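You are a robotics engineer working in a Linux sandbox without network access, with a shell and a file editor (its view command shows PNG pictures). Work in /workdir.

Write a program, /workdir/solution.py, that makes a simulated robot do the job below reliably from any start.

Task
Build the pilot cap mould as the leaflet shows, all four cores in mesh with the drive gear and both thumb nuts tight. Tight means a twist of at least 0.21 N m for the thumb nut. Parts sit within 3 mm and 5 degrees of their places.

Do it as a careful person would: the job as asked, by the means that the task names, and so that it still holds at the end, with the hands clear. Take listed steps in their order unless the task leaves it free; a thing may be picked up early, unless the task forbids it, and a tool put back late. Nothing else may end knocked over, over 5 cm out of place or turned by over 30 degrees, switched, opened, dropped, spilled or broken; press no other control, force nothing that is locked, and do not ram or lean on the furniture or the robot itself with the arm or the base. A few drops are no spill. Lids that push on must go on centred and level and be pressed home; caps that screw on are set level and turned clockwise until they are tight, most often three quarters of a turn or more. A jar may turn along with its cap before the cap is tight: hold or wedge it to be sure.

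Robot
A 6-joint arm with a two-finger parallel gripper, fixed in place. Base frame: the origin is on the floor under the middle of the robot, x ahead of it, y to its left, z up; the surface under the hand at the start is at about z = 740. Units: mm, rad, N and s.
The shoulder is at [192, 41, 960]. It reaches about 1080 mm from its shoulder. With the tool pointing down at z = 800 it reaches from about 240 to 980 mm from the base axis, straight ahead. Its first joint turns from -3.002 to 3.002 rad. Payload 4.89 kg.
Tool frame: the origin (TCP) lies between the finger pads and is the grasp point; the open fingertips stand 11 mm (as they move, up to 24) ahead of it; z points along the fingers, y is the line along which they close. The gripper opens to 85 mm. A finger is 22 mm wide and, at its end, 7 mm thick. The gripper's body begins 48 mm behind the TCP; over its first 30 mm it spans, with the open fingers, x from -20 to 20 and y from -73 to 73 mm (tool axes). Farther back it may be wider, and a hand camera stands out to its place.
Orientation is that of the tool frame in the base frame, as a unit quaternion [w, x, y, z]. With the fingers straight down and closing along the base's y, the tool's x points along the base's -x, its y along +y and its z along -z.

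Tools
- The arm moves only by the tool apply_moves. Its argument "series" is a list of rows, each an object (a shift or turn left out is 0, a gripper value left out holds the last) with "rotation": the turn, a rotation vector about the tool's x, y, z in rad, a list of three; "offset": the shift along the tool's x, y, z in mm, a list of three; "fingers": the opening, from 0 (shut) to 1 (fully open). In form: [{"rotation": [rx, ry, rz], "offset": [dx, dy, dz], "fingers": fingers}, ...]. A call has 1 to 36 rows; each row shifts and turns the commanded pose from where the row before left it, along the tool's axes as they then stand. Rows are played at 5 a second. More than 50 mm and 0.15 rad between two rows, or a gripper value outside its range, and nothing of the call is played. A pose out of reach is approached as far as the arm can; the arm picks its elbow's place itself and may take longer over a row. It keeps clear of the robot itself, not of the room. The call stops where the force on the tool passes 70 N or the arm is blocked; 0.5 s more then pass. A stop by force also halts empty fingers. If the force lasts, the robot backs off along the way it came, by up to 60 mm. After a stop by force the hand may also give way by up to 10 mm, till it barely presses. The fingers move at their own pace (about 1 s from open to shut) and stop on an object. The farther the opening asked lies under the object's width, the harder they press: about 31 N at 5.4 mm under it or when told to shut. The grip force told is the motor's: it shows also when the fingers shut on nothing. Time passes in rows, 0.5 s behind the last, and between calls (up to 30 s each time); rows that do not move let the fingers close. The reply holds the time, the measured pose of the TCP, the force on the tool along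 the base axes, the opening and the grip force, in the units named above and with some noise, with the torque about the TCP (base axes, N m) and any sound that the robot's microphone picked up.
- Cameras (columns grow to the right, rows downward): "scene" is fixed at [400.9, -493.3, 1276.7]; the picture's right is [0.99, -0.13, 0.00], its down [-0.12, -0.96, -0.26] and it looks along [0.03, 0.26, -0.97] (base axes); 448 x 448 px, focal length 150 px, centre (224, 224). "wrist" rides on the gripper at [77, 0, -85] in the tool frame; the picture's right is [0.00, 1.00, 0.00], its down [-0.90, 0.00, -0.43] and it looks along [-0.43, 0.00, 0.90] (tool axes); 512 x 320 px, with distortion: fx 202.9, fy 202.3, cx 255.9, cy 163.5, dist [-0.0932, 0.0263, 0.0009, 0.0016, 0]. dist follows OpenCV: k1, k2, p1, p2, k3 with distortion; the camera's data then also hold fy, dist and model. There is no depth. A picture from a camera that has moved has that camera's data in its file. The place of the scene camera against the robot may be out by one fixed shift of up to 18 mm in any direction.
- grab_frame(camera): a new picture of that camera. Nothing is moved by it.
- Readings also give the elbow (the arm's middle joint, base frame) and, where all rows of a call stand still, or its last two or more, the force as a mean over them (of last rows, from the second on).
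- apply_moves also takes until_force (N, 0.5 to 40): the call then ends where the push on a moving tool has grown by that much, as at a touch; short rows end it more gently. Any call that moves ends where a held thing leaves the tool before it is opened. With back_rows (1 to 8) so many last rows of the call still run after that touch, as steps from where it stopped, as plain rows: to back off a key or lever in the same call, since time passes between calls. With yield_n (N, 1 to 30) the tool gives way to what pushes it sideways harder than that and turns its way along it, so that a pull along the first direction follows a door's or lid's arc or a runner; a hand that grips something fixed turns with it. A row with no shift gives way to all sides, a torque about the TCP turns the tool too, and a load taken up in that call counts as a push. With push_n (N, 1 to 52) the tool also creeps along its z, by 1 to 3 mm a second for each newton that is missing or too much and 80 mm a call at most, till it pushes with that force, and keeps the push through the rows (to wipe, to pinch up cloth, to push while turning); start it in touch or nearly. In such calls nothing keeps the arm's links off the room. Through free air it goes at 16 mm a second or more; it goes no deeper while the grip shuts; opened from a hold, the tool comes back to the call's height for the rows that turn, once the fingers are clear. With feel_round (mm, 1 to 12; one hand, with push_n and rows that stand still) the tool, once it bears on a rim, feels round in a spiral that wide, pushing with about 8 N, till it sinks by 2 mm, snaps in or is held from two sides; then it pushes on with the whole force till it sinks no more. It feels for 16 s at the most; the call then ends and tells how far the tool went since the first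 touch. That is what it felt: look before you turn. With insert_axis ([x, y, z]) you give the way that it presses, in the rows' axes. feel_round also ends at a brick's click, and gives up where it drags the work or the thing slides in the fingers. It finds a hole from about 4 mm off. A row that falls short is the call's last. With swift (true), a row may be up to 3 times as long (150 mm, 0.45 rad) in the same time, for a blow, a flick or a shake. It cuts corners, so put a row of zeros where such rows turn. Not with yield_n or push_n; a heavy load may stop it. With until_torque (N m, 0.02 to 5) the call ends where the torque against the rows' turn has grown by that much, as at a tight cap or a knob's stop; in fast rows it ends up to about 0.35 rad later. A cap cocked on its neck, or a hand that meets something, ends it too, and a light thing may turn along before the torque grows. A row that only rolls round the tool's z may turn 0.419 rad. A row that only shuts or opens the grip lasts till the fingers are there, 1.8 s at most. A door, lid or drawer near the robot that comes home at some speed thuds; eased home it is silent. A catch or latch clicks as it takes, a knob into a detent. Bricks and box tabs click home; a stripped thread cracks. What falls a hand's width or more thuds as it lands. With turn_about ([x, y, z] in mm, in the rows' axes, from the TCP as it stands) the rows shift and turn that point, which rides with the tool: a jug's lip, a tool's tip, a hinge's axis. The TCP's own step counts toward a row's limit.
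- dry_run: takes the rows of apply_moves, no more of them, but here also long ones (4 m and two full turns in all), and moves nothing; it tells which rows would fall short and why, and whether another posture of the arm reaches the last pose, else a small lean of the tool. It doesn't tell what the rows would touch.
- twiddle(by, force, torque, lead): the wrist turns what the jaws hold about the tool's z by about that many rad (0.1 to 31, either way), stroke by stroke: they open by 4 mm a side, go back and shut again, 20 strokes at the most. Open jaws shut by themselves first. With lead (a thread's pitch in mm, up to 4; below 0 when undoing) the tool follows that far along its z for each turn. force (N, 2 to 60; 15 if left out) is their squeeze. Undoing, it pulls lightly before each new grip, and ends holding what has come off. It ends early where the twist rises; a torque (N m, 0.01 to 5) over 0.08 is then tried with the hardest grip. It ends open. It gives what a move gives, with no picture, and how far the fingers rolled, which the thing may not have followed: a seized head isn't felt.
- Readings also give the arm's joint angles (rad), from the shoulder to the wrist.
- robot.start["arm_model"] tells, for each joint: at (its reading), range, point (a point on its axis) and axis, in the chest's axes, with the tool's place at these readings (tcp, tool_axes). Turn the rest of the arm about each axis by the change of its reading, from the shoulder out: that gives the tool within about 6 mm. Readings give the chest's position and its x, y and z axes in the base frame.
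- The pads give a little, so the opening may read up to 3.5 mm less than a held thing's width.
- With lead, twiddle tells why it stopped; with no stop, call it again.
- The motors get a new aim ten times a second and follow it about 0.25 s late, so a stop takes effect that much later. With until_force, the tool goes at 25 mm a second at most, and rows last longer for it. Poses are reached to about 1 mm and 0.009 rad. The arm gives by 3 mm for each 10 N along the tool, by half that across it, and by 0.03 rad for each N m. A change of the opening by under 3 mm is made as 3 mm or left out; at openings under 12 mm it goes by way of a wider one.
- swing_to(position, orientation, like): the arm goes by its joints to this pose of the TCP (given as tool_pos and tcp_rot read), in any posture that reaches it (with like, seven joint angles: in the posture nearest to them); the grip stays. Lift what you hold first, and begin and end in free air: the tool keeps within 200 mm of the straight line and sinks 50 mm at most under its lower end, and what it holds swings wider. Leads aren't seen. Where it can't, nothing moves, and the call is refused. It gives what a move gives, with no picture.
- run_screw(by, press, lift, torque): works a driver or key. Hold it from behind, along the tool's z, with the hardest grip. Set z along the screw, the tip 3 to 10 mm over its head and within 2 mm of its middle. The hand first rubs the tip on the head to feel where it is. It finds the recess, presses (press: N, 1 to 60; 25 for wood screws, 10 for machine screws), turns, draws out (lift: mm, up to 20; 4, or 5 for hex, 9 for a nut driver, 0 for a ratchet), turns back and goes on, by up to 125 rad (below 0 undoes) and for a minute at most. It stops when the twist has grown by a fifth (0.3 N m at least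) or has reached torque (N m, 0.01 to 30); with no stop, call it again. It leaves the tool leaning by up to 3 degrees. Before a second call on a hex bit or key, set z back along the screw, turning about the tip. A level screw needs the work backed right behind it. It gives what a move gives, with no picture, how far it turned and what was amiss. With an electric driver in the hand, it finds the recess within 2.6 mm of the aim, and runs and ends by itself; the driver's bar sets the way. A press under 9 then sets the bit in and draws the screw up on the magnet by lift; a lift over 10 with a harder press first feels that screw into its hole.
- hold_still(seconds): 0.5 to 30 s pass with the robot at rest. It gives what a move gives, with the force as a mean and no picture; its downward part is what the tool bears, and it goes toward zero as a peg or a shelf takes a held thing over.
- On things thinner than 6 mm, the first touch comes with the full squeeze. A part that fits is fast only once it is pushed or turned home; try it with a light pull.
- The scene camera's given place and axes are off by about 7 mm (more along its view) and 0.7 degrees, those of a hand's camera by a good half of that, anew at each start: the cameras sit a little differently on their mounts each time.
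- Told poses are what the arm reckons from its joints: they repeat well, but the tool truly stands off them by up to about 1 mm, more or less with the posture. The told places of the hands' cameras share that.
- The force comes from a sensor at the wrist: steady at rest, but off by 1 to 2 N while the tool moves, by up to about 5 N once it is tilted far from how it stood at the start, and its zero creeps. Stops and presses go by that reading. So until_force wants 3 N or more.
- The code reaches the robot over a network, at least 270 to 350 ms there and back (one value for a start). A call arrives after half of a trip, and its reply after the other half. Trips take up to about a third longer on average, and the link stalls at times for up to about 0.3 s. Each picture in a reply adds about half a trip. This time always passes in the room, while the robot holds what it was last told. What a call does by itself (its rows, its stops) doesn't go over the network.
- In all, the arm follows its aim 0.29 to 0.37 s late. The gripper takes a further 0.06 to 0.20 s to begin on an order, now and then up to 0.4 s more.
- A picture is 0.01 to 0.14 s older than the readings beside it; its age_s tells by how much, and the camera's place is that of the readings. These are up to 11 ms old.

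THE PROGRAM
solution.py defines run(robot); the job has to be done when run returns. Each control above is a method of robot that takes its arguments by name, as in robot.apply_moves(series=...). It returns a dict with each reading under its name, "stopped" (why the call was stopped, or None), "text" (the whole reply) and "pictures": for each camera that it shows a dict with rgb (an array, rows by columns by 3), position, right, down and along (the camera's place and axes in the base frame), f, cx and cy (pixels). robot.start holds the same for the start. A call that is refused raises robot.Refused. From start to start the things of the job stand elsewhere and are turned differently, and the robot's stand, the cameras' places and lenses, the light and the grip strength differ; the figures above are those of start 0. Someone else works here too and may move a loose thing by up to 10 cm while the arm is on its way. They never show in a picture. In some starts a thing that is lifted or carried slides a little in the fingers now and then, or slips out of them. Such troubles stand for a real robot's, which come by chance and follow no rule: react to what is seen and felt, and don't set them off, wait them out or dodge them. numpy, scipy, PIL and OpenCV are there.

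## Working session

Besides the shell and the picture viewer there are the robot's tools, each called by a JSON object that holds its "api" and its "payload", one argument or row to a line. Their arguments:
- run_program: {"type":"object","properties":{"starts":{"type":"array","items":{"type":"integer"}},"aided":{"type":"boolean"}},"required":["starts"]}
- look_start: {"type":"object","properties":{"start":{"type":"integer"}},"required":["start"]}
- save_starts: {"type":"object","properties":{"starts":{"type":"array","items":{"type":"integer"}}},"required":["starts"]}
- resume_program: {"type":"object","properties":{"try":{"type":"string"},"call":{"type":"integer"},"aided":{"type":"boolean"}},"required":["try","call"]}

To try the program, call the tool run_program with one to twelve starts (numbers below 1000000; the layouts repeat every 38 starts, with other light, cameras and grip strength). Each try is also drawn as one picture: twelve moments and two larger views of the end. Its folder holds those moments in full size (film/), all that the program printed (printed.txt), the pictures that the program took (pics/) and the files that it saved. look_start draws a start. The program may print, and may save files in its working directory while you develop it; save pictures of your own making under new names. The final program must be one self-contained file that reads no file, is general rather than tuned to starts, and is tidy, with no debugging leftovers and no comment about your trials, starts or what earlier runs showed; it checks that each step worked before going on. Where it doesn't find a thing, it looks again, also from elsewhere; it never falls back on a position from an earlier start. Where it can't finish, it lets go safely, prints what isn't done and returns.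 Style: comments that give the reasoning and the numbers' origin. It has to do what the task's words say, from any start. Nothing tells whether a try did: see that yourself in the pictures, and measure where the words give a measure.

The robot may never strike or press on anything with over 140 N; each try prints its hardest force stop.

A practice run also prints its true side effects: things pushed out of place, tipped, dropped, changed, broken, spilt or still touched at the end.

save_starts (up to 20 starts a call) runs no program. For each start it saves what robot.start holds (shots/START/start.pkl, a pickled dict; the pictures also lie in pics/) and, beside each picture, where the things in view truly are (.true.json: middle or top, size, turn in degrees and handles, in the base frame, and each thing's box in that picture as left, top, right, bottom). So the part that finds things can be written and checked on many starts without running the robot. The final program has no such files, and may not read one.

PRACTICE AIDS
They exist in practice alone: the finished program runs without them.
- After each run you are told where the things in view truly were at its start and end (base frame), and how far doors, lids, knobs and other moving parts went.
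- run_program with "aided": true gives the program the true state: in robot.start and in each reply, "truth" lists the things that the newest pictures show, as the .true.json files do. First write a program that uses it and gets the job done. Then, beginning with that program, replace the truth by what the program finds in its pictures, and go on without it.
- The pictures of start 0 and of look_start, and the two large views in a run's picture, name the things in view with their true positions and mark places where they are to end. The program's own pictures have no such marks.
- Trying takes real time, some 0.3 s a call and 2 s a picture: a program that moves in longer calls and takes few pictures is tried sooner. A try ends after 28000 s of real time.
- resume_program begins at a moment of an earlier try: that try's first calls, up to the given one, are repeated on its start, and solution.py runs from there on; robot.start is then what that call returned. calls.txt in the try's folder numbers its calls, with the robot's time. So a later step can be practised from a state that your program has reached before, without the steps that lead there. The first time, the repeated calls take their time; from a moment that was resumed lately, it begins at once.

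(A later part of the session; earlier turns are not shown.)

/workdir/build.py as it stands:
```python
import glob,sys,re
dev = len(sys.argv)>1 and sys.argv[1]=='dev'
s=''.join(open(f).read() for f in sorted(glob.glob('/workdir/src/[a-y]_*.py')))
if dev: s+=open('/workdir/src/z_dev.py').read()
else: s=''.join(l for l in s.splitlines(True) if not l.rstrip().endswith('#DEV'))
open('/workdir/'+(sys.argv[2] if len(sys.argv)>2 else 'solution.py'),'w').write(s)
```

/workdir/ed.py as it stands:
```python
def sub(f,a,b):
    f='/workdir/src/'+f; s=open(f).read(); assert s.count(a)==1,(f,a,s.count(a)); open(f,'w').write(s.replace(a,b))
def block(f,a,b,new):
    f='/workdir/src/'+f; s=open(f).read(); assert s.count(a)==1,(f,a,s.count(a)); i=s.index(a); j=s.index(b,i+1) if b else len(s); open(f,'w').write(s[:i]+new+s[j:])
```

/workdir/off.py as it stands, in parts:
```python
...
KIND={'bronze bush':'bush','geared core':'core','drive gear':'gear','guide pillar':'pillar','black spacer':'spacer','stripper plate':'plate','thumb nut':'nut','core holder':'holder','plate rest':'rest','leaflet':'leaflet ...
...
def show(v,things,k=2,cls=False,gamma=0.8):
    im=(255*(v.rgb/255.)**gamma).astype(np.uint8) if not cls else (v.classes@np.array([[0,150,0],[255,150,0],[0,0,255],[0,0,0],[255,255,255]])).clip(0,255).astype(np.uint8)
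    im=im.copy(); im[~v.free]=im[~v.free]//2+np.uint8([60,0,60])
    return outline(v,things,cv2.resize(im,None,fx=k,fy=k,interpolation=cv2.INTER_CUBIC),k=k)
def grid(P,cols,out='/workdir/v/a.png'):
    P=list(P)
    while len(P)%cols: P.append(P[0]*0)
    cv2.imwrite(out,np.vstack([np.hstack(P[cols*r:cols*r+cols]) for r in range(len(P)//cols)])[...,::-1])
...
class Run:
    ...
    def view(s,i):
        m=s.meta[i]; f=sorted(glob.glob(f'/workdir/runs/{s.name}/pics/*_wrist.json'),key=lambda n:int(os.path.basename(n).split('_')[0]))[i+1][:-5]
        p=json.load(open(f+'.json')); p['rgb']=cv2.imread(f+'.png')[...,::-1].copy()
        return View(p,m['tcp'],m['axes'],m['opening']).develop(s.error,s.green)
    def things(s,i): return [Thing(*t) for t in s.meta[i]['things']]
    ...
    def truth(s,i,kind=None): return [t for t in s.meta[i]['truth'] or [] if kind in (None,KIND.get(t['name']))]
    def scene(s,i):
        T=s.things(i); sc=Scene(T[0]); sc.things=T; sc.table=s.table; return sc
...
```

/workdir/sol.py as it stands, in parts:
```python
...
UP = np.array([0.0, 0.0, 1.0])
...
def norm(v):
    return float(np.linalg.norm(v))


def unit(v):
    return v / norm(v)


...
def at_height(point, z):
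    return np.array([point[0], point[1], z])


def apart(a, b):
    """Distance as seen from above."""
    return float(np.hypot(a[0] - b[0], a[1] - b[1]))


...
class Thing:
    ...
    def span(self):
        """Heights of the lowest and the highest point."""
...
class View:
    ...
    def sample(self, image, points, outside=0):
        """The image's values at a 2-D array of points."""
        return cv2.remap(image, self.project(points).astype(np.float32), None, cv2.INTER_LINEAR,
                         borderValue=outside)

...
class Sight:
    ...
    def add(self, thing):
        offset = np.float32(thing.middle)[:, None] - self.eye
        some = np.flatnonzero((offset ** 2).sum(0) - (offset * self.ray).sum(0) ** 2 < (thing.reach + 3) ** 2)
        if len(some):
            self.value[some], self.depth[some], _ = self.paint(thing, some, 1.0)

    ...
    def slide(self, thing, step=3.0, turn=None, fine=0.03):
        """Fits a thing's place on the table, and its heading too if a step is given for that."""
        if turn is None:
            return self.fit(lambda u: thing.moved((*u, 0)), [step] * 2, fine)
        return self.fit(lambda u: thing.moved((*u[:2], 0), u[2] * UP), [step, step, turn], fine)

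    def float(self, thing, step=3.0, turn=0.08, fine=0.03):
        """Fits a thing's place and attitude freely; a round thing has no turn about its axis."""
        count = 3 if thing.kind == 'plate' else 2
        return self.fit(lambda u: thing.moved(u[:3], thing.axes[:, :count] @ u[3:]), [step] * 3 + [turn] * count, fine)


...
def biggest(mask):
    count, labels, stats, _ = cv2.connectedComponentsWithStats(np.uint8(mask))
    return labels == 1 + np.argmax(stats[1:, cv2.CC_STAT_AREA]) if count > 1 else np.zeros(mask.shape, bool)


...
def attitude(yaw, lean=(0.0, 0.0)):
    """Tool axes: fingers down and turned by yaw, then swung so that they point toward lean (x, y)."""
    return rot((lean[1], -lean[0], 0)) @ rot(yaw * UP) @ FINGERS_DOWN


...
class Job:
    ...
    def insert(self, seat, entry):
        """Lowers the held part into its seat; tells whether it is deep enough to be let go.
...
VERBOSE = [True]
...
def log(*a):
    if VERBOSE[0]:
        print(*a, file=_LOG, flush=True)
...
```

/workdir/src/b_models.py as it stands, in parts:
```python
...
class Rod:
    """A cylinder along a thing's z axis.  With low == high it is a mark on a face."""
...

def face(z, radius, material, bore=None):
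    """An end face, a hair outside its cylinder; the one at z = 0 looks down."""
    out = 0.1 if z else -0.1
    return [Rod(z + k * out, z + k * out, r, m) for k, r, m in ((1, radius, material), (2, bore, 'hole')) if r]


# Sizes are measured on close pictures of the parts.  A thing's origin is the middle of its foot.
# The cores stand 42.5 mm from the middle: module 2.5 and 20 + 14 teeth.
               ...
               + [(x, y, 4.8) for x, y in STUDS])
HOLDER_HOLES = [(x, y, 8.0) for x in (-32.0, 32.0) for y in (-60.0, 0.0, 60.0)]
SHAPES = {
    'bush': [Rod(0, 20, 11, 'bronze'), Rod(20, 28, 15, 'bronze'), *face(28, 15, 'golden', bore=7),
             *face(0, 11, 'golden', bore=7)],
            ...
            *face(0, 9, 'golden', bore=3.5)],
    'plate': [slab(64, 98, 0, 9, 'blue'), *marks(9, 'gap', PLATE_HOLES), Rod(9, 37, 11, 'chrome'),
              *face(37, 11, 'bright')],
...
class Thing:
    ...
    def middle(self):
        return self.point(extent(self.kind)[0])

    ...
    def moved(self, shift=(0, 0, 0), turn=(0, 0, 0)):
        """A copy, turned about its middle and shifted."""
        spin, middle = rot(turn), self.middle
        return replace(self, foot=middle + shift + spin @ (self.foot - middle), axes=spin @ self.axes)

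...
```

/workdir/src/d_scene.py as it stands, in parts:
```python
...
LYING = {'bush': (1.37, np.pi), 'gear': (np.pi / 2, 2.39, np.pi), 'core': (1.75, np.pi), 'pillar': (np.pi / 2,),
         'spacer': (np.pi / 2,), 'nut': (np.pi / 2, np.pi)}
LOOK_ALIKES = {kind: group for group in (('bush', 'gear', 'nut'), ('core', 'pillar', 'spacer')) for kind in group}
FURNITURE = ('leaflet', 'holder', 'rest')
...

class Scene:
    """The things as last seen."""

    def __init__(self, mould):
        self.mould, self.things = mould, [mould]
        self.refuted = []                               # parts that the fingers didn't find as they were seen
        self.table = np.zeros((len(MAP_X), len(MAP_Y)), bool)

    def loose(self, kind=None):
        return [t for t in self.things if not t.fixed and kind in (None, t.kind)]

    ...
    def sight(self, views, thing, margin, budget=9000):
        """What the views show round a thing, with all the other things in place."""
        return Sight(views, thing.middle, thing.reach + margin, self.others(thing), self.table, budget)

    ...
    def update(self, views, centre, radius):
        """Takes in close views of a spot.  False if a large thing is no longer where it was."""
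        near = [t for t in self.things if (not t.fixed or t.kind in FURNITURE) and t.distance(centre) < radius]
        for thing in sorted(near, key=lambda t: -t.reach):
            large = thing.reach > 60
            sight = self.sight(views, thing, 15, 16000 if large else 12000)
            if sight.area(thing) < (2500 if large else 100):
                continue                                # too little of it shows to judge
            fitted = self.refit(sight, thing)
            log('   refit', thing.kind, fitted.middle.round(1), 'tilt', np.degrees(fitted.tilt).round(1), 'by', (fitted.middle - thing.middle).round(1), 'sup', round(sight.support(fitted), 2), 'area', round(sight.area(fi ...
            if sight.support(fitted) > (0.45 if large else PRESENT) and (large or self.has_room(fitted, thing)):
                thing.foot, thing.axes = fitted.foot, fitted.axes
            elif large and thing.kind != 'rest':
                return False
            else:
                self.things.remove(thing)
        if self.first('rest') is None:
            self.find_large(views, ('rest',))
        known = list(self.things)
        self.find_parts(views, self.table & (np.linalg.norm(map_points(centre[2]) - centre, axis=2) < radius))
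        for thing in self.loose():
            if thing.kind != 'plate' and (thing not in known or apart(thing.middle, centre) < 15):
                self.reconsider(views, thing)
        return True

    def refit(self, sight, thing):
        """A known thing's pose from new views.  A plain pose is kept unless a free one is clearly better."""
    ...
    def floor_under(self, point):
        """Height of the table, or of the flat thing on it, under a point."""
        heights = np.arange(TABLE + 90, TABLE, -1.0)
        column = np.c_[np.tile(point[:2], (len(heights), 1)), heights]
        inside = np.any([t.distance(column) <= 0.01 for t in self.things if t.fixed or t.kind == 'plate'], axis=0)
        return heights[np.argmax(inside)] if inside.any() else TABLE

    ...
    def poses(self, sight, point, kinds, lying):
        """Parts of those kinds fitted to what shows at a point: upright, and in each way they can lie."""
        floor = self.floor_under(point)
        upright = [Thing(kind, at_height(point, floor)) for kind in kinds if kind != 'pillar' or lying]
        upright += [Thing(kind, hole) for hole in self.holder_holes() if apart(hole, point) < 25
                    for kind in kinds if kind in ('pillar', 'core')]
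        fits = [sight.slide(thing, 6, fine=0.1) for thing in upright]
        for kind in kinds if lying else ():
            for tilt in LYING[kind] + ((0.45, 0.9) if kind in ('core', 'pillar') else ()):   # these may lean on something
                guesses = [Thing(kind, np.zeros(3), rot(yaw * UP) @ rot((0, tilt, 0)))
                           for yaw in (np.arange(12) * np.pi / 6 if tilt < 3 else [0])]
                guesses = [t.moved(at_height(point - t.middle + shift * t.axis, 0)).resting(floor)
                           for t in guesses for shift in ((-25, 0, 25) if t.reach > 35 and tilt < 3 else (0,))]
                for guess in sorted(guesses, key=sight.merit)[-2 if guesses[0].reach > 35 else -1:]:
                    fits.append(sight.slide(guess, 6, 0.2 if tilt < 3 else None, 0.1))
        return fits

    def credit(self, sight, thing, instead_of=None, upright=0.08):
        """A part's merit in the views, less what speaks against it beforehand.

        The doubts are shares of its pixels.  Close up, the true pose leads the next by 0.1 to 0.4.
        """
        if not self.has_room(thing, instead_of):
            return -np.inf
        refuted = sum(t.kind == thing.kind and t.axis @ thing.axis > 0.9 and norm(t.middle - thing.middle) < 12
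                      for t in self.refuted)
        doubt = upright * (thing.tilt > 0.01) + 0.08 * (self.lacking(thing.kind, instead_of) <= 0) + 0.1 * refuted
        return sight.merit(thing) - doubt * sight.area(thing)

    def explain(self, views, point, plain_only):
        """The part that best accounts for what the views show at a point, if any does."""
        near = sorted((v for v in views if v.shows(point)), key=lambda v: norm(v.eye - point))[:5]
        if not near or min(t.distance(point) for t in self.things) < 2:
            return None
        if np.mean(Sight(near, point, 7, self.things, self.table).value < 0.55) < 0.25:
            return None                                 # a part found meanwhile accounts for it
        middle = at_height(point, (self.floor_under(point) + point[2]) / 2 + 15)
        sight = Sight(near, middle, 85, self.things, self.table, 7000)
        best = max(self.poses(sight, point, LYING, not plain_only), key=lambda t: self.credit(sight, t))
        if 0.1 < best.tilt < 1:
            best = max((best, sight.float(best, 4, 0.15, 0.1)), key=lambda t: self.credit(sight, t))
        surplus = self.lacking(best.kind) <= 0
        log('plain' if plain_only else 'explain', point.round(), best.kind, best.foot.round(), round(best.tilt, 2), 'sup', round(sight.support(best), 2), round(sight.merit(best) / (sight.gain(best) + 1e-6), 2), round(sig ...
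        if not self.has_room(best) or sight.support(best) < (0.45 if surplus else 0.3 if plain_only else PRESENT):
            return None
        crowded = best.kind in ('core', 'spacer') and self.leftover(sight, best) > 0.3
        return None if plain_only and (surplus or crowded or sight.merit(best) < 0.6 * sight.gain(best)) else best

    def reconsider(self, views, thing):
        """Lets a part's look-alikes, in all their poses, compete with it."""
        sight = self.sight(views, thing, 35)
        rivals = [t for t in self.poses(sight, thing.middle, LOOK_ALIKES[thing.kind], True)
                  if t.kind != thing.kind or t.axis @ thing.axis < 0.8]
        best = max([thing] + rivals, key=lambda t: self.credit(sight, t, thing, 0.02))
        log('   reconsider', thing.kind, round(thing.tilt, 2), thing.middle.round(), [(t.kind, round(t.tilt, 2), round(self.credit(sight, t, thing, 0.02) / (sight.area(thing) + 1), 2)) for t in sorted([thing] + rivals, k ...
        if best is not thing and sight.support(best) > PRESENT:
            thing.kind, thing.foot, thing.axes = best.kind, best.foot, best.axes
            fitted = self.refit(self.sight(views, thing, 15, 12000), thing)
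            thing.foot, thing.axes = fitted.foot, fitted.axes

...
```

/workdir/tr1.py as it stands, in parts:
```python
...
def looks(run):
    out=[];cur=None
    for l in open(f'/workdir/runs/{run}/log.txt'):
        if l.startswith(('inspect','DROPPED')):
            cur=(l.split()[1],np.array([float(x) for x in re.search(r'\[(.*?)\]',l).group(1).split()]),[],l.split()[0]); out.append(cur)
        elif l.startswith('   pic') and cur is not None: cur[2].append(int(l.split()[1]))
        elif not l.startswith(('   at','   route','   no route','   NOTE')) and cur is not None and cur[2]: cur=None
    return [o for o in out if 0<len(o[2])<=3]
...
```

View /workdir/v/a.png

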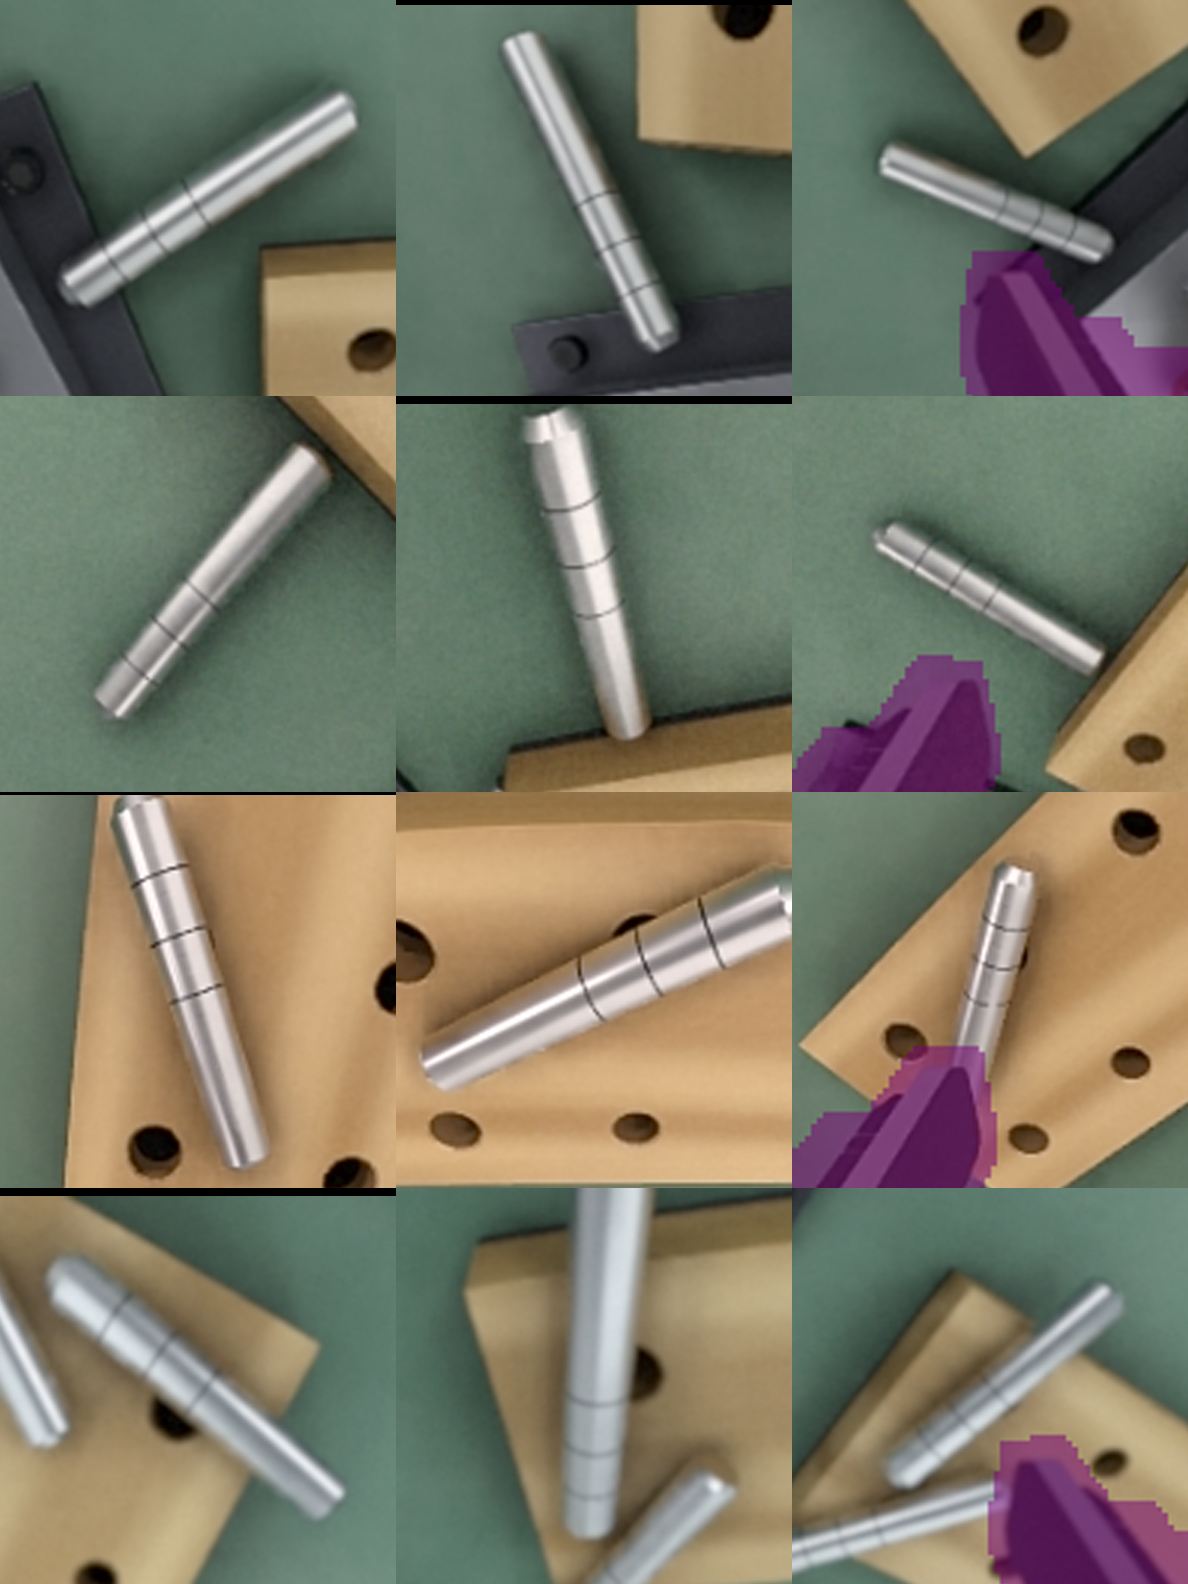

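```bash
cd /workdir && grep -h "^seated pillar" runs/015*/log.txt | awk '{print $NF}' | sort | uniq -c; cat > /tmp/g.py <<'E'
import sys; sys.path.insert(0,'/workdir')
from off import *
import tr1
def dips(views,p):
    along=np.arange(0,100.1,0.5); tot=np.zeros(len(along))
    for v in views:
        side=unit(np.cross(p.axis,v.eye-p.middle)); front=np.cross(side,p.axis)
        ring=np.array([8*(np.cos(a)*front+np.sin(a)*side) for a in np.arange(-0.6,0.61,0.2)])
        pts=p.foot+along[:,None,None]*p.axis+ring
        prof=v.sample(np.float32(v.rgb).mean(2),pts).mean(1,keepdims=True)
        d=(cv2.morphologyEx(prof,cv2.MORPH_BLACKHAT,np.ones((9,1),np.uint8))/(prof+20))[:,0]*v.sample(np.float32(v.free),pts).min(1)
        tot+=d
    return along,tot
for s in (4,5,6,7,8,10,11,15,16,20):
    run=f'015_start{s}'; R=Run(run); seen=[]
    for kind,p,pics,why in tr1.looks(run):
        if kind!='pillar' or why!='inspect' or pics[-1]+1>=len(R.meta): continue
        T=[t for t in R.things(pics[-1]+1) if t.kind=='pillar' and t.tilt>0.3 and apart(t.middle,p)<30]
        if T:
            a,d=dips([R.view(i) for i in pics],T[0]); m=cv2.dilate(d[:,None],np.ones((11,1),np.uint8))[:,0]
            pk=[(float(a[i]),round(float(d[i]),2)) for i in np.argsort(-d) if d[i]==m[i]][:4]
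            tr=min(R.truth(pics[-1],'pillar'),key=lambda t:apart(t['centre'],T[0].middle))
            print(s,pics[0],round(np.degrees(T[0].tilt)),tr['tilt'],(T[0].middle-tr['centre']).round(),sorted(pk[:3]),pk[3][1])
E
python3 /tmp/g.py
```

```text
      1 none
     14 t0
      8 t180
4 112 84 85 [ 1. -1.  3.] [(0.0, 1.32), (49.5, 0.66), (100.0, 1.43)] 0.59
4 125 90 90 [ 1. -1.  0.] [(0.0, 1.0), (50.5, 0.73), (80.5, 0.72)] 0.7
5 130 90 90 [0. 2. 0.] [(34.5, 0.58), (49.5, 0.55), (100.0, 1.15)] 0.45
5 132 90 90 [1. 2. 0.] [(0.0, 0.81), (50.5, 0.58), (65.5, 0.53)] 0.51
5 143 90 90 [2. 0. 0.] [(18.5, 0.47), (33.5, 0.52), (49.0, 0.55)] 0.38
6 128 63 112 [1. 1. 2.] [(0.0, 0.91), (35.0, 0.83), (50.0, 0.88)] 0.67
6 131 64 112 [ 1.  0. -0.] [(0.5, 0.57), (36.5, 0.55), (51.5, 0.63)] 0.38
6 142 90 90 [3. 1. 0.] [(0.0, 1.99), (50.5, 0.63), (100.0, 0.87)] 0.6
6 146 90 90 [ 3. -0.  0.] [(0.0, 0.64), (49.0, 0.66), (100.0, 1.7)] 0.57
7 124 90 90 [-0. -1.  0.] [(33.5, 0.68), (48.5, 0.63), (100.0, 1.26)] 0.62
7 135 90 90 [-1. -0.  0.] [(0.0, 1.14), (50.5, 0.83), (81.0, 0.74)] 0.71
8 140 90 90 [ 4. -1.  0.] [(0.0, 0.88), (16.5, 0.83), (31.5, 0.89)] 0.73
8 151 90 90 [1. 1. 0.] [(34.5, 1.05), (49.5, 0.92), (100.0, 1.83)] 0.85
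8 157 90 90 [ 1. -1.  0.] [(0.0, 1.64), (65.0, 0.91), (100.0, 0.93)] 0.88
10 125 90 90 [ 1. -2.  0.] [(34.0, 0.65), (49.0, 0.62), (100.0, 0.88)] 0.61
10 133 90 90 [ 1. -1.  0.] [(34.0, 0.52), (49.5, 0.58), (100.0, 1.24)] 0.5
11 114 90 90 [-0. -1.  0.] [(19.5, 1.68), (34.5, 1.67), (50.0, 1.28)] 0.62
11 122 90 90 [ 3. -1.  0.] [(16.0, 1.55), (31.0, 1.63), (46.0, 1.17)] 0.3
11 128 90 90 [ 1. -1.  0.] [(0.0, 1.78), (50.0, 1.09), (65.0, 1.17)] 1.03
15 141 67 108 [-2.  0. -1.] [(20.5, 0.26), (36.0, 0.25), (51.0, 0.34)] 0.25
15 144 68 108 [-1.  0. -0.] [(0.0, 1.31), (35.5, 0.38), (50.5, 0.51)] 0.33
16 138 90 90 [1. 1. 0.] [(18.5, 1.21), (34.0, 1.56), (49.0, 1.42)] 0.73
20 134 90 90 [-2.  1.  0.] [(0.0, 0.82), (48.5, 0.48), (100.0, 0.53)] 0.46
20 145 90 90 [ 0. -0.  0.] [(49.5, 0.5), (64.5, 0.48), (100.0, 0.81)] 0.37
20 153 90 90 [1. 0. 0.] [(0.0, 1.05), (67.0, 0.35), (100.0, 0.5)] 0.35
```

```bash
cd /workdir && cat > /tmp/e6.py <<'E'
import sys; sys.path.insert(0,'/workdir')
from ed import *
f='b_models.py'
block(f,"def face(z, radius","# Sizes are measured",'''def face(z, radius, material, bore=None, down=False):
    """An end face or shoulder, a hair outside its cylinder."""
    out = -0.1 if down else 0.1
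    return [Rod(z + k * out, z + k * out, r, m) for k, r, m in ((1, radius, material), (2, bore, 'hole')) if r]


''')
block(f,"    'bush': [Rod(0, 20","    'plate': [slab",'''    'bush': [Rod(0, 20, 11, 'bronze'), Rod(20, 28, 15, 'bronze'), *face(28, 15, 'golden', 7),
             *face(20, 15, 'golden', down=True), *face(0, 11, 'golden', 7, down=True)],
    'gear': [Rod(0, 12, 26, 'bronze'), *face(12, 22, 'golden'), Rod(12, 26, 12, 'bronze'),
             *face(26, 12, 'golden', 5), *face(0, 22, 'golden', 5, down=True)],
    'core': [Rod(0, 24, 6.5, 'chrome'), Rod(24, 36, 18, 'teeth'), Rod(36, 76, 12.2, 'chrome'),
             Rod(76, 80, 10, 'chrome'), *face(80, 10.5, 'bright'), *face(0, 6, 'bright', down=True)],
    'pillar': [Rod(0, 97, 8, 'chrome'), Rod(97, 100, 6.8, 'bright'), *face(100, 6.5, 'bright')],
    'spacer': [Rod(0, 38, 12, 'black'), *face(38, 12, 'matt', 4.5)],
    'nut': [Rod(0, 6, 8, 'bronze'), Rod(6, 16, 14, 'bronze'), *face(16, 14, 'golden', 3.6),
            *face(6, 14, 'golden', down=True), *face(0, 8, 'golden', 4, down=True)],
''')
sub(f,"HOLDER_HOLES = ","GROOVES = (65.5, 81.0)          # a pillar's two upper oil grooves; the third is at its middle\nHOLDER_HOLES = ")
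f='d_scene.py'
sub(f,"""                for guess in sorted(guesses, key=sight.merit)[-2 if guesses[0].reach > 35 else -1:]:
                    fits.append(sight.slide(guess, 6, 0.2 if tilt < 3 else None, 0.1))
""","""                for guess in sorted(guesses, key=sight.merit)[-2 if guesses[0].reach > 35 else -1:]:
                    fits.append(sight.slide(guess, 6, 0.2 if tilt < 3 else None, 0.1))
                if tilt in LYING[kind] and tilt < 3 and kind not in SAME_BOTH_WAYS:
                    fits.append(sight.slide(fits[-1].moved(turn=np.pi * UP), 4, 0.2, 0.1))
""")
sub(f,"""            for tilt in LYING[kind] + ((0.45, 0.9) if kind in ('core', 'pillar') else ()):   # these may lean on something
""","""            for tilt in LYING[kind] + LEANING.get(kind, ()):
""")
sub(f,"LOOK_ALIKES = ","""LEANING = {'core': (0.45, 0.9, 2.3), 'pillar': (0.5, 1.05)}     # long parts may lean on something
SAME_BOTH_WAYS = ('pillar', 'spacer')                           # in outline, when they lie
LOOK_ALIKES = """)
sub(f,"""        if 0.1 < best.tilt < 1:
            best = max((best, sight.float(best, 4, 0.15, 0.1)), key=lambda t: self.credit(sight, t))
""","""        if best.tilt > 0.01:
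            best = self.refit(sight, best)
""")
sub(f,"""                  if t.kind != thing.kind or t.axis @ thing.axis < 0.8]
""","""                  if t.kind != thing.kind or not alike(t, thing)]
""")
sub(f,"""        refuted = sum(t.kind == thing.kind and t.axis @ thing.axis > 0.9 and norm(t.middle - thing.middle) < 12
                      for t in self.refuted)
""","""        refuted = sum(t.kind == thing.kind and alike(t, thing) and norm(t.middle - thing.middle) < 12 for t in self.refuted)
""")
sub(f,"""            thing.foot, thing.axes = fitted.foot, fitted.axes

    def has_room""","""            thing.foot, thing.axes = fitted.foot, fitted.axes
        if thing.kind == 'pillar' and thing.tilt > 0.3 and not grooves_on_top(views, thing):
            flipped = thing.moved(turn=np.pi * thing.axes[:, 0])
            thing.foot, thing.axes = flipped.foot, flipped.axes

    def has_room""")
sub(f,"""class Scene:
""",'''def alike(a, b):
    """Whether two parts of a kind have much the same attitude."""
    cosine = a.axis @ b.axis
    return (abs(cosine) if a.kind in SAME_BOTH_WAYS else cosine) > 0.85


def grooves_on_top(views, pillar):
    """Whether a lying pillar is taken the right way round: its grooves show as thin dark lines."""
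    along, dips = np.arange(0, 100.1, 0.5), 0
    for view in views:
        side = unit(np.cross(pillar.axis, view.eye - pillar.middle))
        ring = [8 * (np.cos(a) * np.cross(side, pillar.axis) + np.sin(a) * side) for a in np.arange(-0.6, 0.61, 0.2)]
        points = pillar.foot + along[:, None, None] * pillar.axis + ring
        level = view.sample(np.float32(view.rgb).mean(2), points).mean(1, keepdims=True)
        dip = cv2.morphologyEx(level, cv2.MORPH_BLACKHAT, np.ones((9, 1), np.uint8)) / (level + 20)
        dips = dips + dip[:, 0] * view.sample(np.float32(view.free), points).min(1)
    upper, lower = (sum(d[np.abs(along - z) < 4.5].max() for z in GROOVES) for d in (dips, dips[::-1]))
    log('   grooves', round(upper, 2), round(lower, 2))  #DEV
    return upper >= lower


class Scene:
''')
E
python3 /tmp/e6.py; cat > tr2.py <<'E'
# replays Scene.update at the looks of a run where the target truly isn't upright (or all: ALL=1); target removed first
from off import *
import tr1,os
VERBOSE[0]=False
for run in sys.argv[1:]:
    R=Run(run); seen=set(); n=0
    for kind,p,pics,why in tr1.looks(run):
        if kind=='plate': continue
        T=[t for t in R.truth(pics[-1],kind) if apart(t['centre'],p)<(20 if why=='inspect' else 120) and (t['tilt']>3 or os.environ.get('ALL') and kind in os.environ['ALL'])]
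        for t in T:
            c=np.array(t['centre']); key=(kind,why,tuple(np.round(c/8)))
            if key in seen or (kind in SAME_BOTH_WAYS and t['tilt']>170): continue
            seen.add(key); V=[R.view(i) for i in pics]; sc=R.scene(pics[0]); sc.things=[x for x in sc.things if x.fixed or norm(x.middle-c)>14]; before=list(sc.things)
            sc.update(V,p if why=='inspect' else at_height(p,sc.floor_under(p)+20),130 if why=='inspect' else 200); n+=1
            L=[x for x in sc.loose() if norm(x.middle-c)<25]
            extra=[(x.kind,x.middle.round()) for x in sc.loose() if x not in before and not any(KIND[u['name']]==x.kind and norm(x.middle-u['centre'])<15 for i in pics for u in R.truth(i))]
            x=min(L,key=lambda x:norm(x.middle-c)) if L else None
            dt=0 if x is None else min(abs(np.degrees(x.tilt)-t['tilt']),abs(180-np.degrees(x.tilt)-t['tilt']) if kind=='spacer' else 999)
            if x is None or x.kind!=kind or norm(x.middle-c)>3.6 or dt>8 or extra:
                print(run[4:],why[0],pics[0],kind,c,t['tilt'],'->',x and (x.kind,(x.middle-c).round(1),round(np.degrees(x.tilt))),extra or '',flush=True)
    print(run,n,flush=True)
E
time (python3 tr2.py 015_start{4,5,6,7,8,10} > /tmp/a.txt & sleep 1; python3 tr2.py 015_start{11,12,15,16,18,20} > /tmp/b.txt; wait); cat /tmp/a.txt /tmp/b.txt | sed 's/array//g'
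```

```text
start4 D 104 pillar [ 539. -135.  752.] 85 -> ('pillar', ([ 1.5, -0.4, -4. ]), 90) 
015_start4 7
start5 D 99 pillar [586.  20. 776.] 90 -> ('pillar', ([0.3, 1.5, 0. ]), 90) [('pillar', ([399.,  -2., 790.])), ('pillar', ([402.,  46., 790.]))]
015_start5 6
start6 D 116 pillar [634.  41. 748.] 90 -> ('pillar', ([3.2, 0.9, 0. ]), 90) [('pillar', ([459.,  25., 790.]))]
start6 D 123 pillar [728. -83. 765.] 112 -> ('pillar', ([ 1.2, -0.9, -1.3]), 119) [('pillar', ([528.,  14., 790.])), ('bush', ([655.,  27., 754.]))]
start6 i 128 pillar [728. -83. 765.] 112 -> ('pillar', ([1.1, 2.9, 0.1]), 113) [('pillar', ([665., -16., 818.]))]
start6 i 230 nut [ 437. -284.  748.] 180 -> ('nut', ([-0.2, -0.1,  0. ]), 0) 
015_start6 13
015_start7 9
start8 i 108 core [ 791. -146.  759.] 101 -> ('core', ([ 1.8, -0.3, -0.6]), 100) [('pillar', ([ 925., -125.,  790.]))]
015_start8 11
015_start10 9
start11 D 193 nut [ 357. -313.  748.] 180 -> ('nut', ([-0.5,  1.1,  0. ]), 0) 
start11 D 209 nut [ 530. -157.  748.] 180 -> ('nut', ([-0.4, -0.8,  0. ]), 0) 
start11 i 217 nut [ 530. -157.  748.] 180 -> ('nut', ([-1.3, -1. ,  0. ]), 0) 
start11 i 224 nut [ 438. -260.  748.] 180 -> ('nut', ([-0.6, -0.7,  0. ]), 0) 
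start11 i 246 nut [ 615. -281.  823.] 180 -> None 
015_start11 15
start12 D 44 bush [ 727. -136.  754.] 180 -> ('bush', ([-0.8,  0. ,  0.2]), 180) [('pillar', ([647., -10., 790.]))]
start12 D 176 nut [ 722. -221.  748.] 180 -> ('nut', ([-0.3, -1. ,  0. ]), 0) 
start12 i 179 nut [ 722. -221.  748.] 180 -> ('nut', ([-1. , -0.9,  0. ]), 0) 
start12 D 183 nut [ 708. -214.  748.] 180 -> ('nut', ([-0.8, -0.5,  0. ]), 0) 
start12 i 186 nut [ 708. -214.  748.] 180 -> ('nut', ([-0.6, -0.8,  0. ]), 0) 
015_start12 9
start15 D 124 pillar [587. -67. 762.] 108 -> None 
start15 i 141 pillar [587. -67. 762.] 108 -> None 
015_start15 6
015_start16 7
015_start18 2
015_start20 12
real	4m46.810s
user	8m47.675s
sys	0m0.583s
```

```bash
cd /workdir && grep "twiddle\|undo\|nut touches\|^seated nut\|^pick nut" runs/015_start12/log.txt | cut -c1-120 | tail -13; python3 - <<'E'
from off import *
P=[]
for run,pics,ph in (('015_start5',(99,100,101),[(399,-2),(402,46)]),('015_start6',(123,124,125),[(528,14)]),('015_start15',(141,142,143),[])):
    R=Run(run)
    for i in pics: P.append(show(R.view(i),[Thing('pillar',np.array([*p,740.])) for p in ph],k=1))
grid(P,3)
E
```

```text
pick nut cost 0 w 28 50 swing 0.0 tilt 0 ERR [-0.3 -0.5  0. ] t0
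pick nut cost 4 w 28 50 swing 0.0 tilt 0 ERR [-1.4 -0.4  0. ] t180
pick nut cost 2 w 28 50 swing 0.0 tilt 0 ERR [-0.6 -0.2  0. ] t180
   nut touches [ 0.7 -0.1  0.5]
   twiddle 16.005 None
seated nut True -0.5 [0.1, 0.0, 0.3] ERR [ 0.4 -0.4  0. ] t180
pick nut cost 0 w 28 50 swing 0.0 tilt 0 ERR [-0.6 -1.   0. ] t0
   nut touches [0.6 0.  7.6]
   twiddle 16.005 None
   twiddle 16.005 None
   twiddle 5.585 the twist at the wrist rose to the torque asked for
seated nut True -0.6 [0.3, -0.7, 1.4] ERR [-0.8 -0.4  0. ] t0
```

View /workdir/v/a.png

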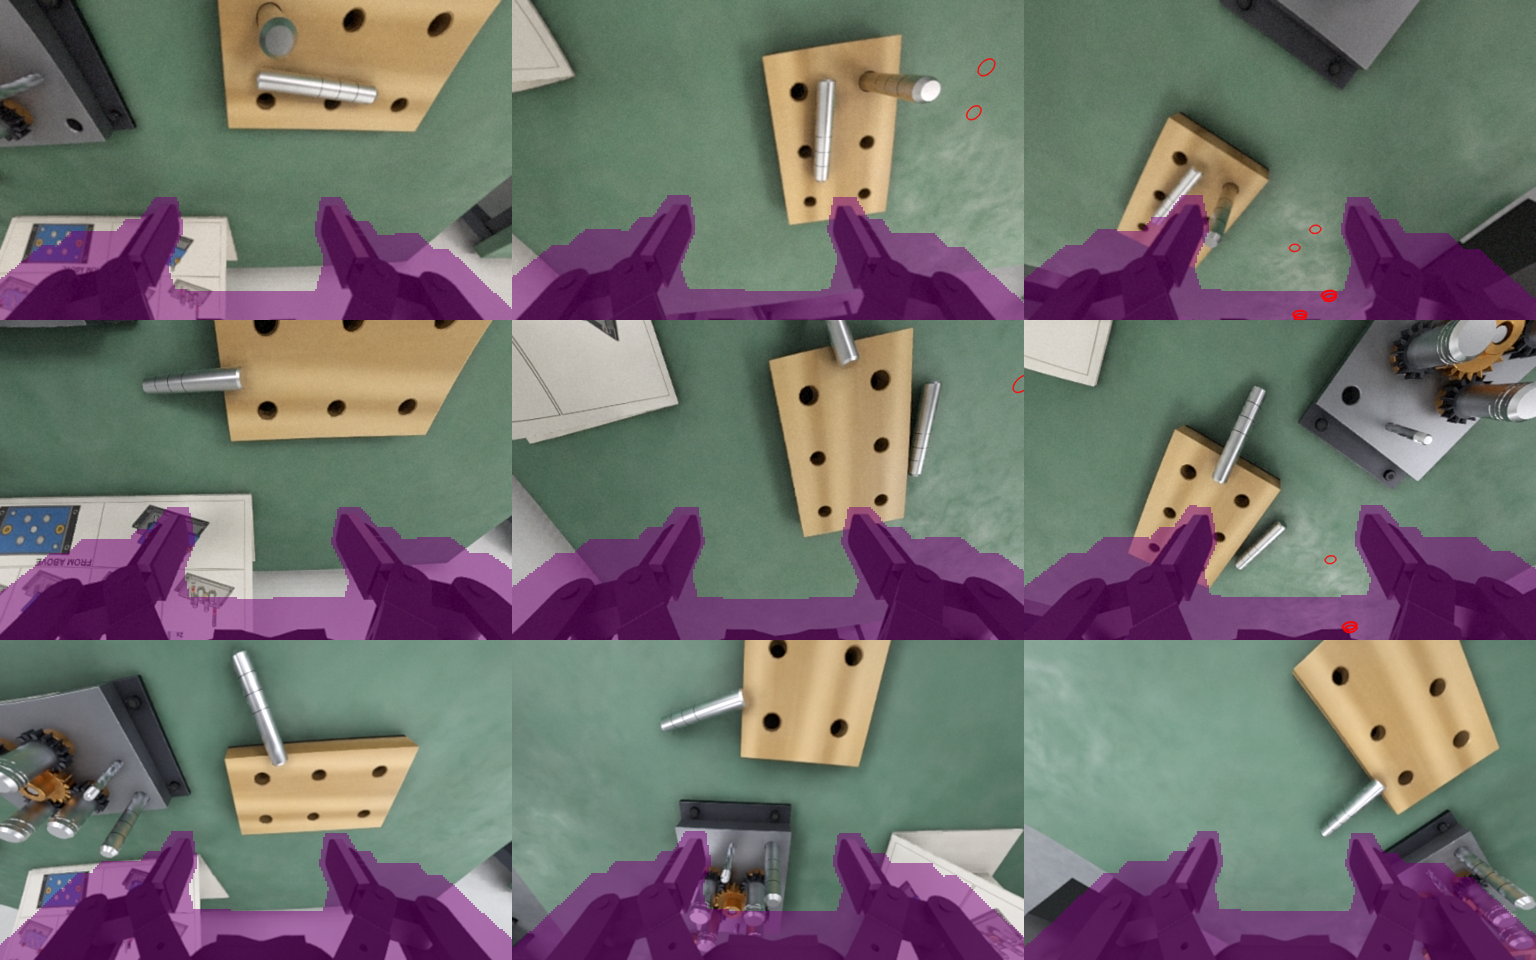

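```bash
cd /workdir && cat > /tmp/n.py <<'E'
import sys; sys.path.insert(0,'/workdir')
from off import *
import tr1
def collar_up(views,nut):
    x,y=np.mgrid[-22:22.1:0.5,-22:22.1:0.5]; pts=at_height(nut.middle,nut.span()[1])+np.dstack([x,y,0*x]); num=den=0; out=[]
    for v in views:
        rgb=v.sample(np.float32(v.rgb),pts); red=rgb[...,0]-0.5*rgb[...,2]
        gold=biggest(red>0.62*np.median(red[(np.hypot(x,y)>6)&(np.hypot(x,y)<10)]))
        hull=cv2.fillConvexPoly(np.zeros(x.shape,np.uint8),cv2.convexHull(cv2.findNonZero(np.uint8(gold))),1)>0
        bore=biggest(hull&~gold&(np.hypot(x,y)<8))
        if bore.sum()<40 or v.sample(np.float32(v.free),pts).min()<0.5: continue
        o=np.array([x[bore].mean()-x[hull].mean(),y[bore].mean()-y[hull].mean()])
        d=nut.middle-v.eye; e=d[:2]/-d[2]; num+=o@e; den+=e@e; out.append((round(float(norm(e)),2),round(float(o@e/(e@e+.01)),1),round(float(np.sqrt(hull.sum()/4/np.pi)),1)))
    return num/(den+0.02),out
rows=[]
for run in sorted(os.listdir('runs')):
    if not run.startswith(('014','015')) or not os.path.exists(f'runs/{run}/meta.pkl'): continue
    R=Run(run); seen=set()
    for kind,p,pics,why in tr1.looks(run):
        if kind!='nut': continue
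        for t in R.truth(pics[-1],'nut'):
            c=np.array(t['centre']); key=(why,tuple(np.round(c/8)))
            if apart(c,p)<(20 if why=='inspect' else 120) and not 3<t['tilt']<177 and key not in seen and c[2]<760:
                seen.add(key); r,o=collar_up([R.view(i) for i in pics],Thing('nut',at_height(c,740))); rows.append((t['tilt']>90,round(r,1),run,pics[0],o))
rows.sort(key=lambda r:r[:2]); up=[r for r in rows if not r[0]]
print(len(up),[float(r[1]) for r in up[::6]]); [print(r) for r in up[-3:]]; [print(r) for r in rows if r[0]]
E
python3 /tmp/n.py
```

```text
54 [-0.3, -0.1, 0.0, 0.1, 0.1, 0.2, 0.2, 0.3, 0.4]
(False, np.float64(0.4), '015_start7', 200, [(0.04, -0.2, 14.1), (0.66, 0.4, 14.3)])
(False, np.float64(0.5), '014_start19', 126, [(0.02, -0.2, 14.1), (0.68, 0.5, 14.3)])
(False, np.float64(0.5), '015_start8', 206, [(0.0, -0.0, 14.1), (0.66, 0.5, 14.4)])
(True, np.float64(2.7), '015_start11', 196, [(0.31, 4.1, 13.7), (0.34, 1.5, 13.2)])
(True, np.float64(2.8), '015_start6', 230, [(0.26, 3.4, 13.7), (0.35, 2.4, 13.6)])
(True, np.float64(3.0), '015_start11', 209, [(0.13, -1.2, 13.2), (0.5, 3.5, 13.3)])
(True, np.float64(3.8), '015_start11', 217, [(0.0, -0.0, 13.2), (0.67, 3.9, 13.9)])
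(True, np.float64(4.1), '015_start11', 193, [(0.41, 3.4, 13.8), (0.66, 3.5, 13.8), (1.07, 4.4, 14.3)])
(True, np.float64(4.1), '015_start12', 179, [(0.02, -0.7, 13.5), (0.73, 4.2, 13.7)])
(True, np.float64(4.2), '015_start16', 204, [(0.53, 4.0, 13.6), (0.12, 1.1, 13.5), (0.57, 4.5, 13.7)])
(True, np.float64(4.2), '015_start16', 207, [(0.02, -0.1, 13.5), (0.68, 4.3, 13.6)])
(True, np.float64(4.2), '015_start6', 215, [(0.04, -0.3, 13.6), (0.63, 4.3, 13.7)])
(True, np.float64(4.3), '015_start11', 238, [(0.0, -0.1, 13.6), (0.69, 4.4, 13.5)])
(True, np.float64(4.3), '015_start12', 186, [(0.02, -0.6, 13.5), (0.71, 4.4, 13.7)])
(True, np.float64(4.3), '015_start6', 223, [(0.03, 0.1, 13.6), (0.64, 4.4, 13.6)])
(True, np.float64(4.4), '015_start11', 235, [(0.17, 1.7, 13.5), (0.86, 4.5, 13.7), (0.67, 4.3, 13.6)])
(True, np.float64(4.5), '015_start12', 183, [(0.07, -0.4, 13.5), (0.68, 4.1, 13.7), (0.6, 5.1, 13.7)])
(True, np.float64(5.2), '015_start12', 176, [(0.44, 6.2, 13.6), (0.61, 4.7, 13.3)])
```

```bash
cd /workdir && for s in 8 15; do n=$(grep -n "EVENT take_out" runs/015_start$s/log.txt | head -1 | cut -d: -f1); tail -n +$n runs/015_start$s/log.txt | grep "undo\|nut touches\|^seated\|^pick\|EVENT\|DROPPED\|last look\|^put\|^inspect" | cut -c1-130 | head -9; echo; done; grep -B1 "^inspect\|^search" runs/015_start5/log.txt | grep -c x; grep "^pick\|last look\|DROPPED" runs/015_start5/log.txt | grep -A1 "pillar\|spacer" | cut -c1-120 | sed -n '1,8p;18,32p'; grep "^pick plate\|last look\|DROPPED" runs/015_start7/log.txt | grep -A1 "plate" | cut -c1-120;  grep "lowered bush\|pushed\|^pick\|last look\|held" runs/015_start18/log.txt | sed -n '22,48p' | cut -c1-110
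```

```text
EVENT take_out nut 3.983219244700649
pick nut cost 0 w 28 50 swing 0.0 tilt 0 ERR [ 0.5  0.6 -0. ] t0
   last look [ 0.9 -0.4  0. ] 0.7 0.73 1111 ERR [ 1.4  0.2 -0. ] t0
   undo -15.359 None
   undo -9.425 None
   undo -8.622 None
   undo -13.265 None
inspect nut [ 565. -317.  832.]
pick nut cost 0 w 28 50 swing 0.0 tilt 0 ERR [0.6 0.8 2. ] t0

EVENT take_out nut 3.683219244700581
pick nut cost 0 w 28 50 swing 0.0 tilt 0 ERR [-1.3  1.2 -0.3] t0
   last look [ 0.9 -1.   0. ] 0.67 0.73 944 ERR [-0.4  0.3 -0.3] t0
   undo -15.533 None
   undo -12.566 None
   undo -9.425 None
   undo -12.566 None
inspect nut [ 613. -216.  832.]
pick nut cost 0 w 28 50 swing 0.0 tilt 0 ERR [-1.1  1.6  2. ] t0

1
pick pillar cost 0 w 16 38 swing 0.0 tilt 0 ERR [0.2 0.8 0. ] t0
   last look [0.2 0.3 0. ] 0.72 0.74 362 ERR [0.5 1.2 0. ] t0
DROPPED pillar [568. -32. 922.] dev
pick pillar cost 0 w 16 38 swing 0.0 tilt 0 ERR [-0.5  0.7  0. ] t0
   last look [0.7 0.5 0. ] 0.08 0.09 365 ERR [0.2 1.2 0. ] t0
pick pillar cost 0 w 16 38 swing 0.0 tilt 0 ERR [0.4 1.2 0. ] t0
   last look [-0.6 -1.1  0. ] 0.54 0.57 365 ERR [-0.1  0.1  0. ] t0
DROPPED pillar [523. -39. 924.] dev
   last look [-0.2 -0.2  0. ] 0.65 0.65 1185 ERR [0.6 0.7 0.1] t0
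pick spacer cost 40 w 24 46 swing 0.0 tilt 0 ERR [1.2 1.8 0.1] t0
   last look [-0.  -0.3  0. ] 0.18 0.18 1069 ERR [1.1 1.6 0.1] t0
pick spacer cost 44 w 24 46 swing 0.0 tilt 0 ERR [1.5 1.7 0.1] t0
   last look [24.6  0.2  0. ] -0.61 -0.26 1077 ERR none
pick spacer cost 0 w 24 46 swing 0.0 tilt 0 ERR [0.6 1.7 0.1] t0
   last look [-0.1  0.2  0. ] 0.63 0.63 1182 ERR [0.4 1.8 0.1] t0
DROPPED spacer [ 404. -416.  887.] dev
pick spacer cost 0 w 24 46 swing 0.0 tilt 0 ERR [0.6 1.5 0.1] t180
   last look [ 0.2 -0.1  0. ] 0.6 0.6 1185 ERR [0.8 1.4 0.1] t180
pick plate cost 72 w 22 44 swing 29.0 tilt 6 ERR [-1.1  1.4  0.8] t6
   last look [ 0.1 -0.1  0. ] 0.91 0.91 21963 ERR [-1.   1.4  0.8] t6
DROPPED plate [ 614. -820.  897.] dev
pick plate cost 72 w 22 44 swing 29.0 tilt 6 ERR [-1.2  0.7  0.6] t6
   last look [-23.5 -12.5   0. ] 0.14 0.46 22353 ERR none
pick plate cost 79 w 22 44 swing 37.0 tilt 0 ERR [-0.4  1.   0.7] t0
   last look [-0.4 -0.2  0. ] 0.91 0.91 38997 ERR [-0.8  0.8  0.7] t0
   lowered bush (0, 0) 17.5 [-0.3  0.4]
   pushed 9.5 [-0.  -0.7] [ 0.5 -0.  -0.1]
   lowered bush (0, 0) -0.3 [ 0.2 -0.7]
pick bush cost 0 w 30 52 swing 0.0 tilt 0 ERR [1.3 0.5 0. ] t0
   last look [0.5 0.5 0. ] 0.84 0.86 1157 ERR [1.9 1.  0. ] t0
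   pic 50 call 160 held ERR [1.4 0.3 0. ] t0
   pic 51 call 164 held ERR [-0.6 -2.   0.1] t0
   lowered bush (0, 0) 19.0 [-0.  0.]
   pushed 18.7 [-0.5  0.1] [ 0.3 -0.6 -6. ]
   lowered bush (1.8, 0) 18.8 [1.9 0.9]
   pushed 18.7 [1.8 0.8] [-0.3  0.3 -6.2]
   lowered bush (-1.8, 0) 18.3 [-1.3 -0.8]
   pushed 17.5 [-2.5 -0.7] [-0.5  1.1 -6.4]
   lowered bush (-1.8, 0) 17.5 [-2.5 -0.7]
   pushed 17.0 [-3.3 -0.6] [ 0.3 -0.2 -6.1]
   lowered bush (0, 2) 18.5 [ 1.  -2.4]
   pushed 18.2 [ 0.5 -2. ] [-0.5  0.6 -6.3]
   lowered bush (0, -2) 18.8 [0.5 2. ]
   pushed 18.3 [0.3 2.1] [ 1.6 -0.7 -7.2]
   lowered bush (3.5, 0) 18.7 [ 4.1 -0.9]
   pushed 18.6 [ 3.7 -0.8] [ 1.1 -0.1 -6.3]
   lowered bush (-3.5, 0) 17.7 [-2.5 -0.1]
   pushed 16.8 [-4.1 -0.3] [ 0.  -1.5 -6.5]
   lowered bush (-3.5, 0) 16.8 [-4.1 -0.3]
   pushed 16.6 [-4.2 -0.5] [-0.3 -0.5 -6.4]
   pic 52 call 199 held ERR [ 2.9 -2.6 -0.5] t13
pick bush cost 0 w 30 52 swing 0.0 tilt 0 ERR [-0.2  1.4  0.2] t0
```

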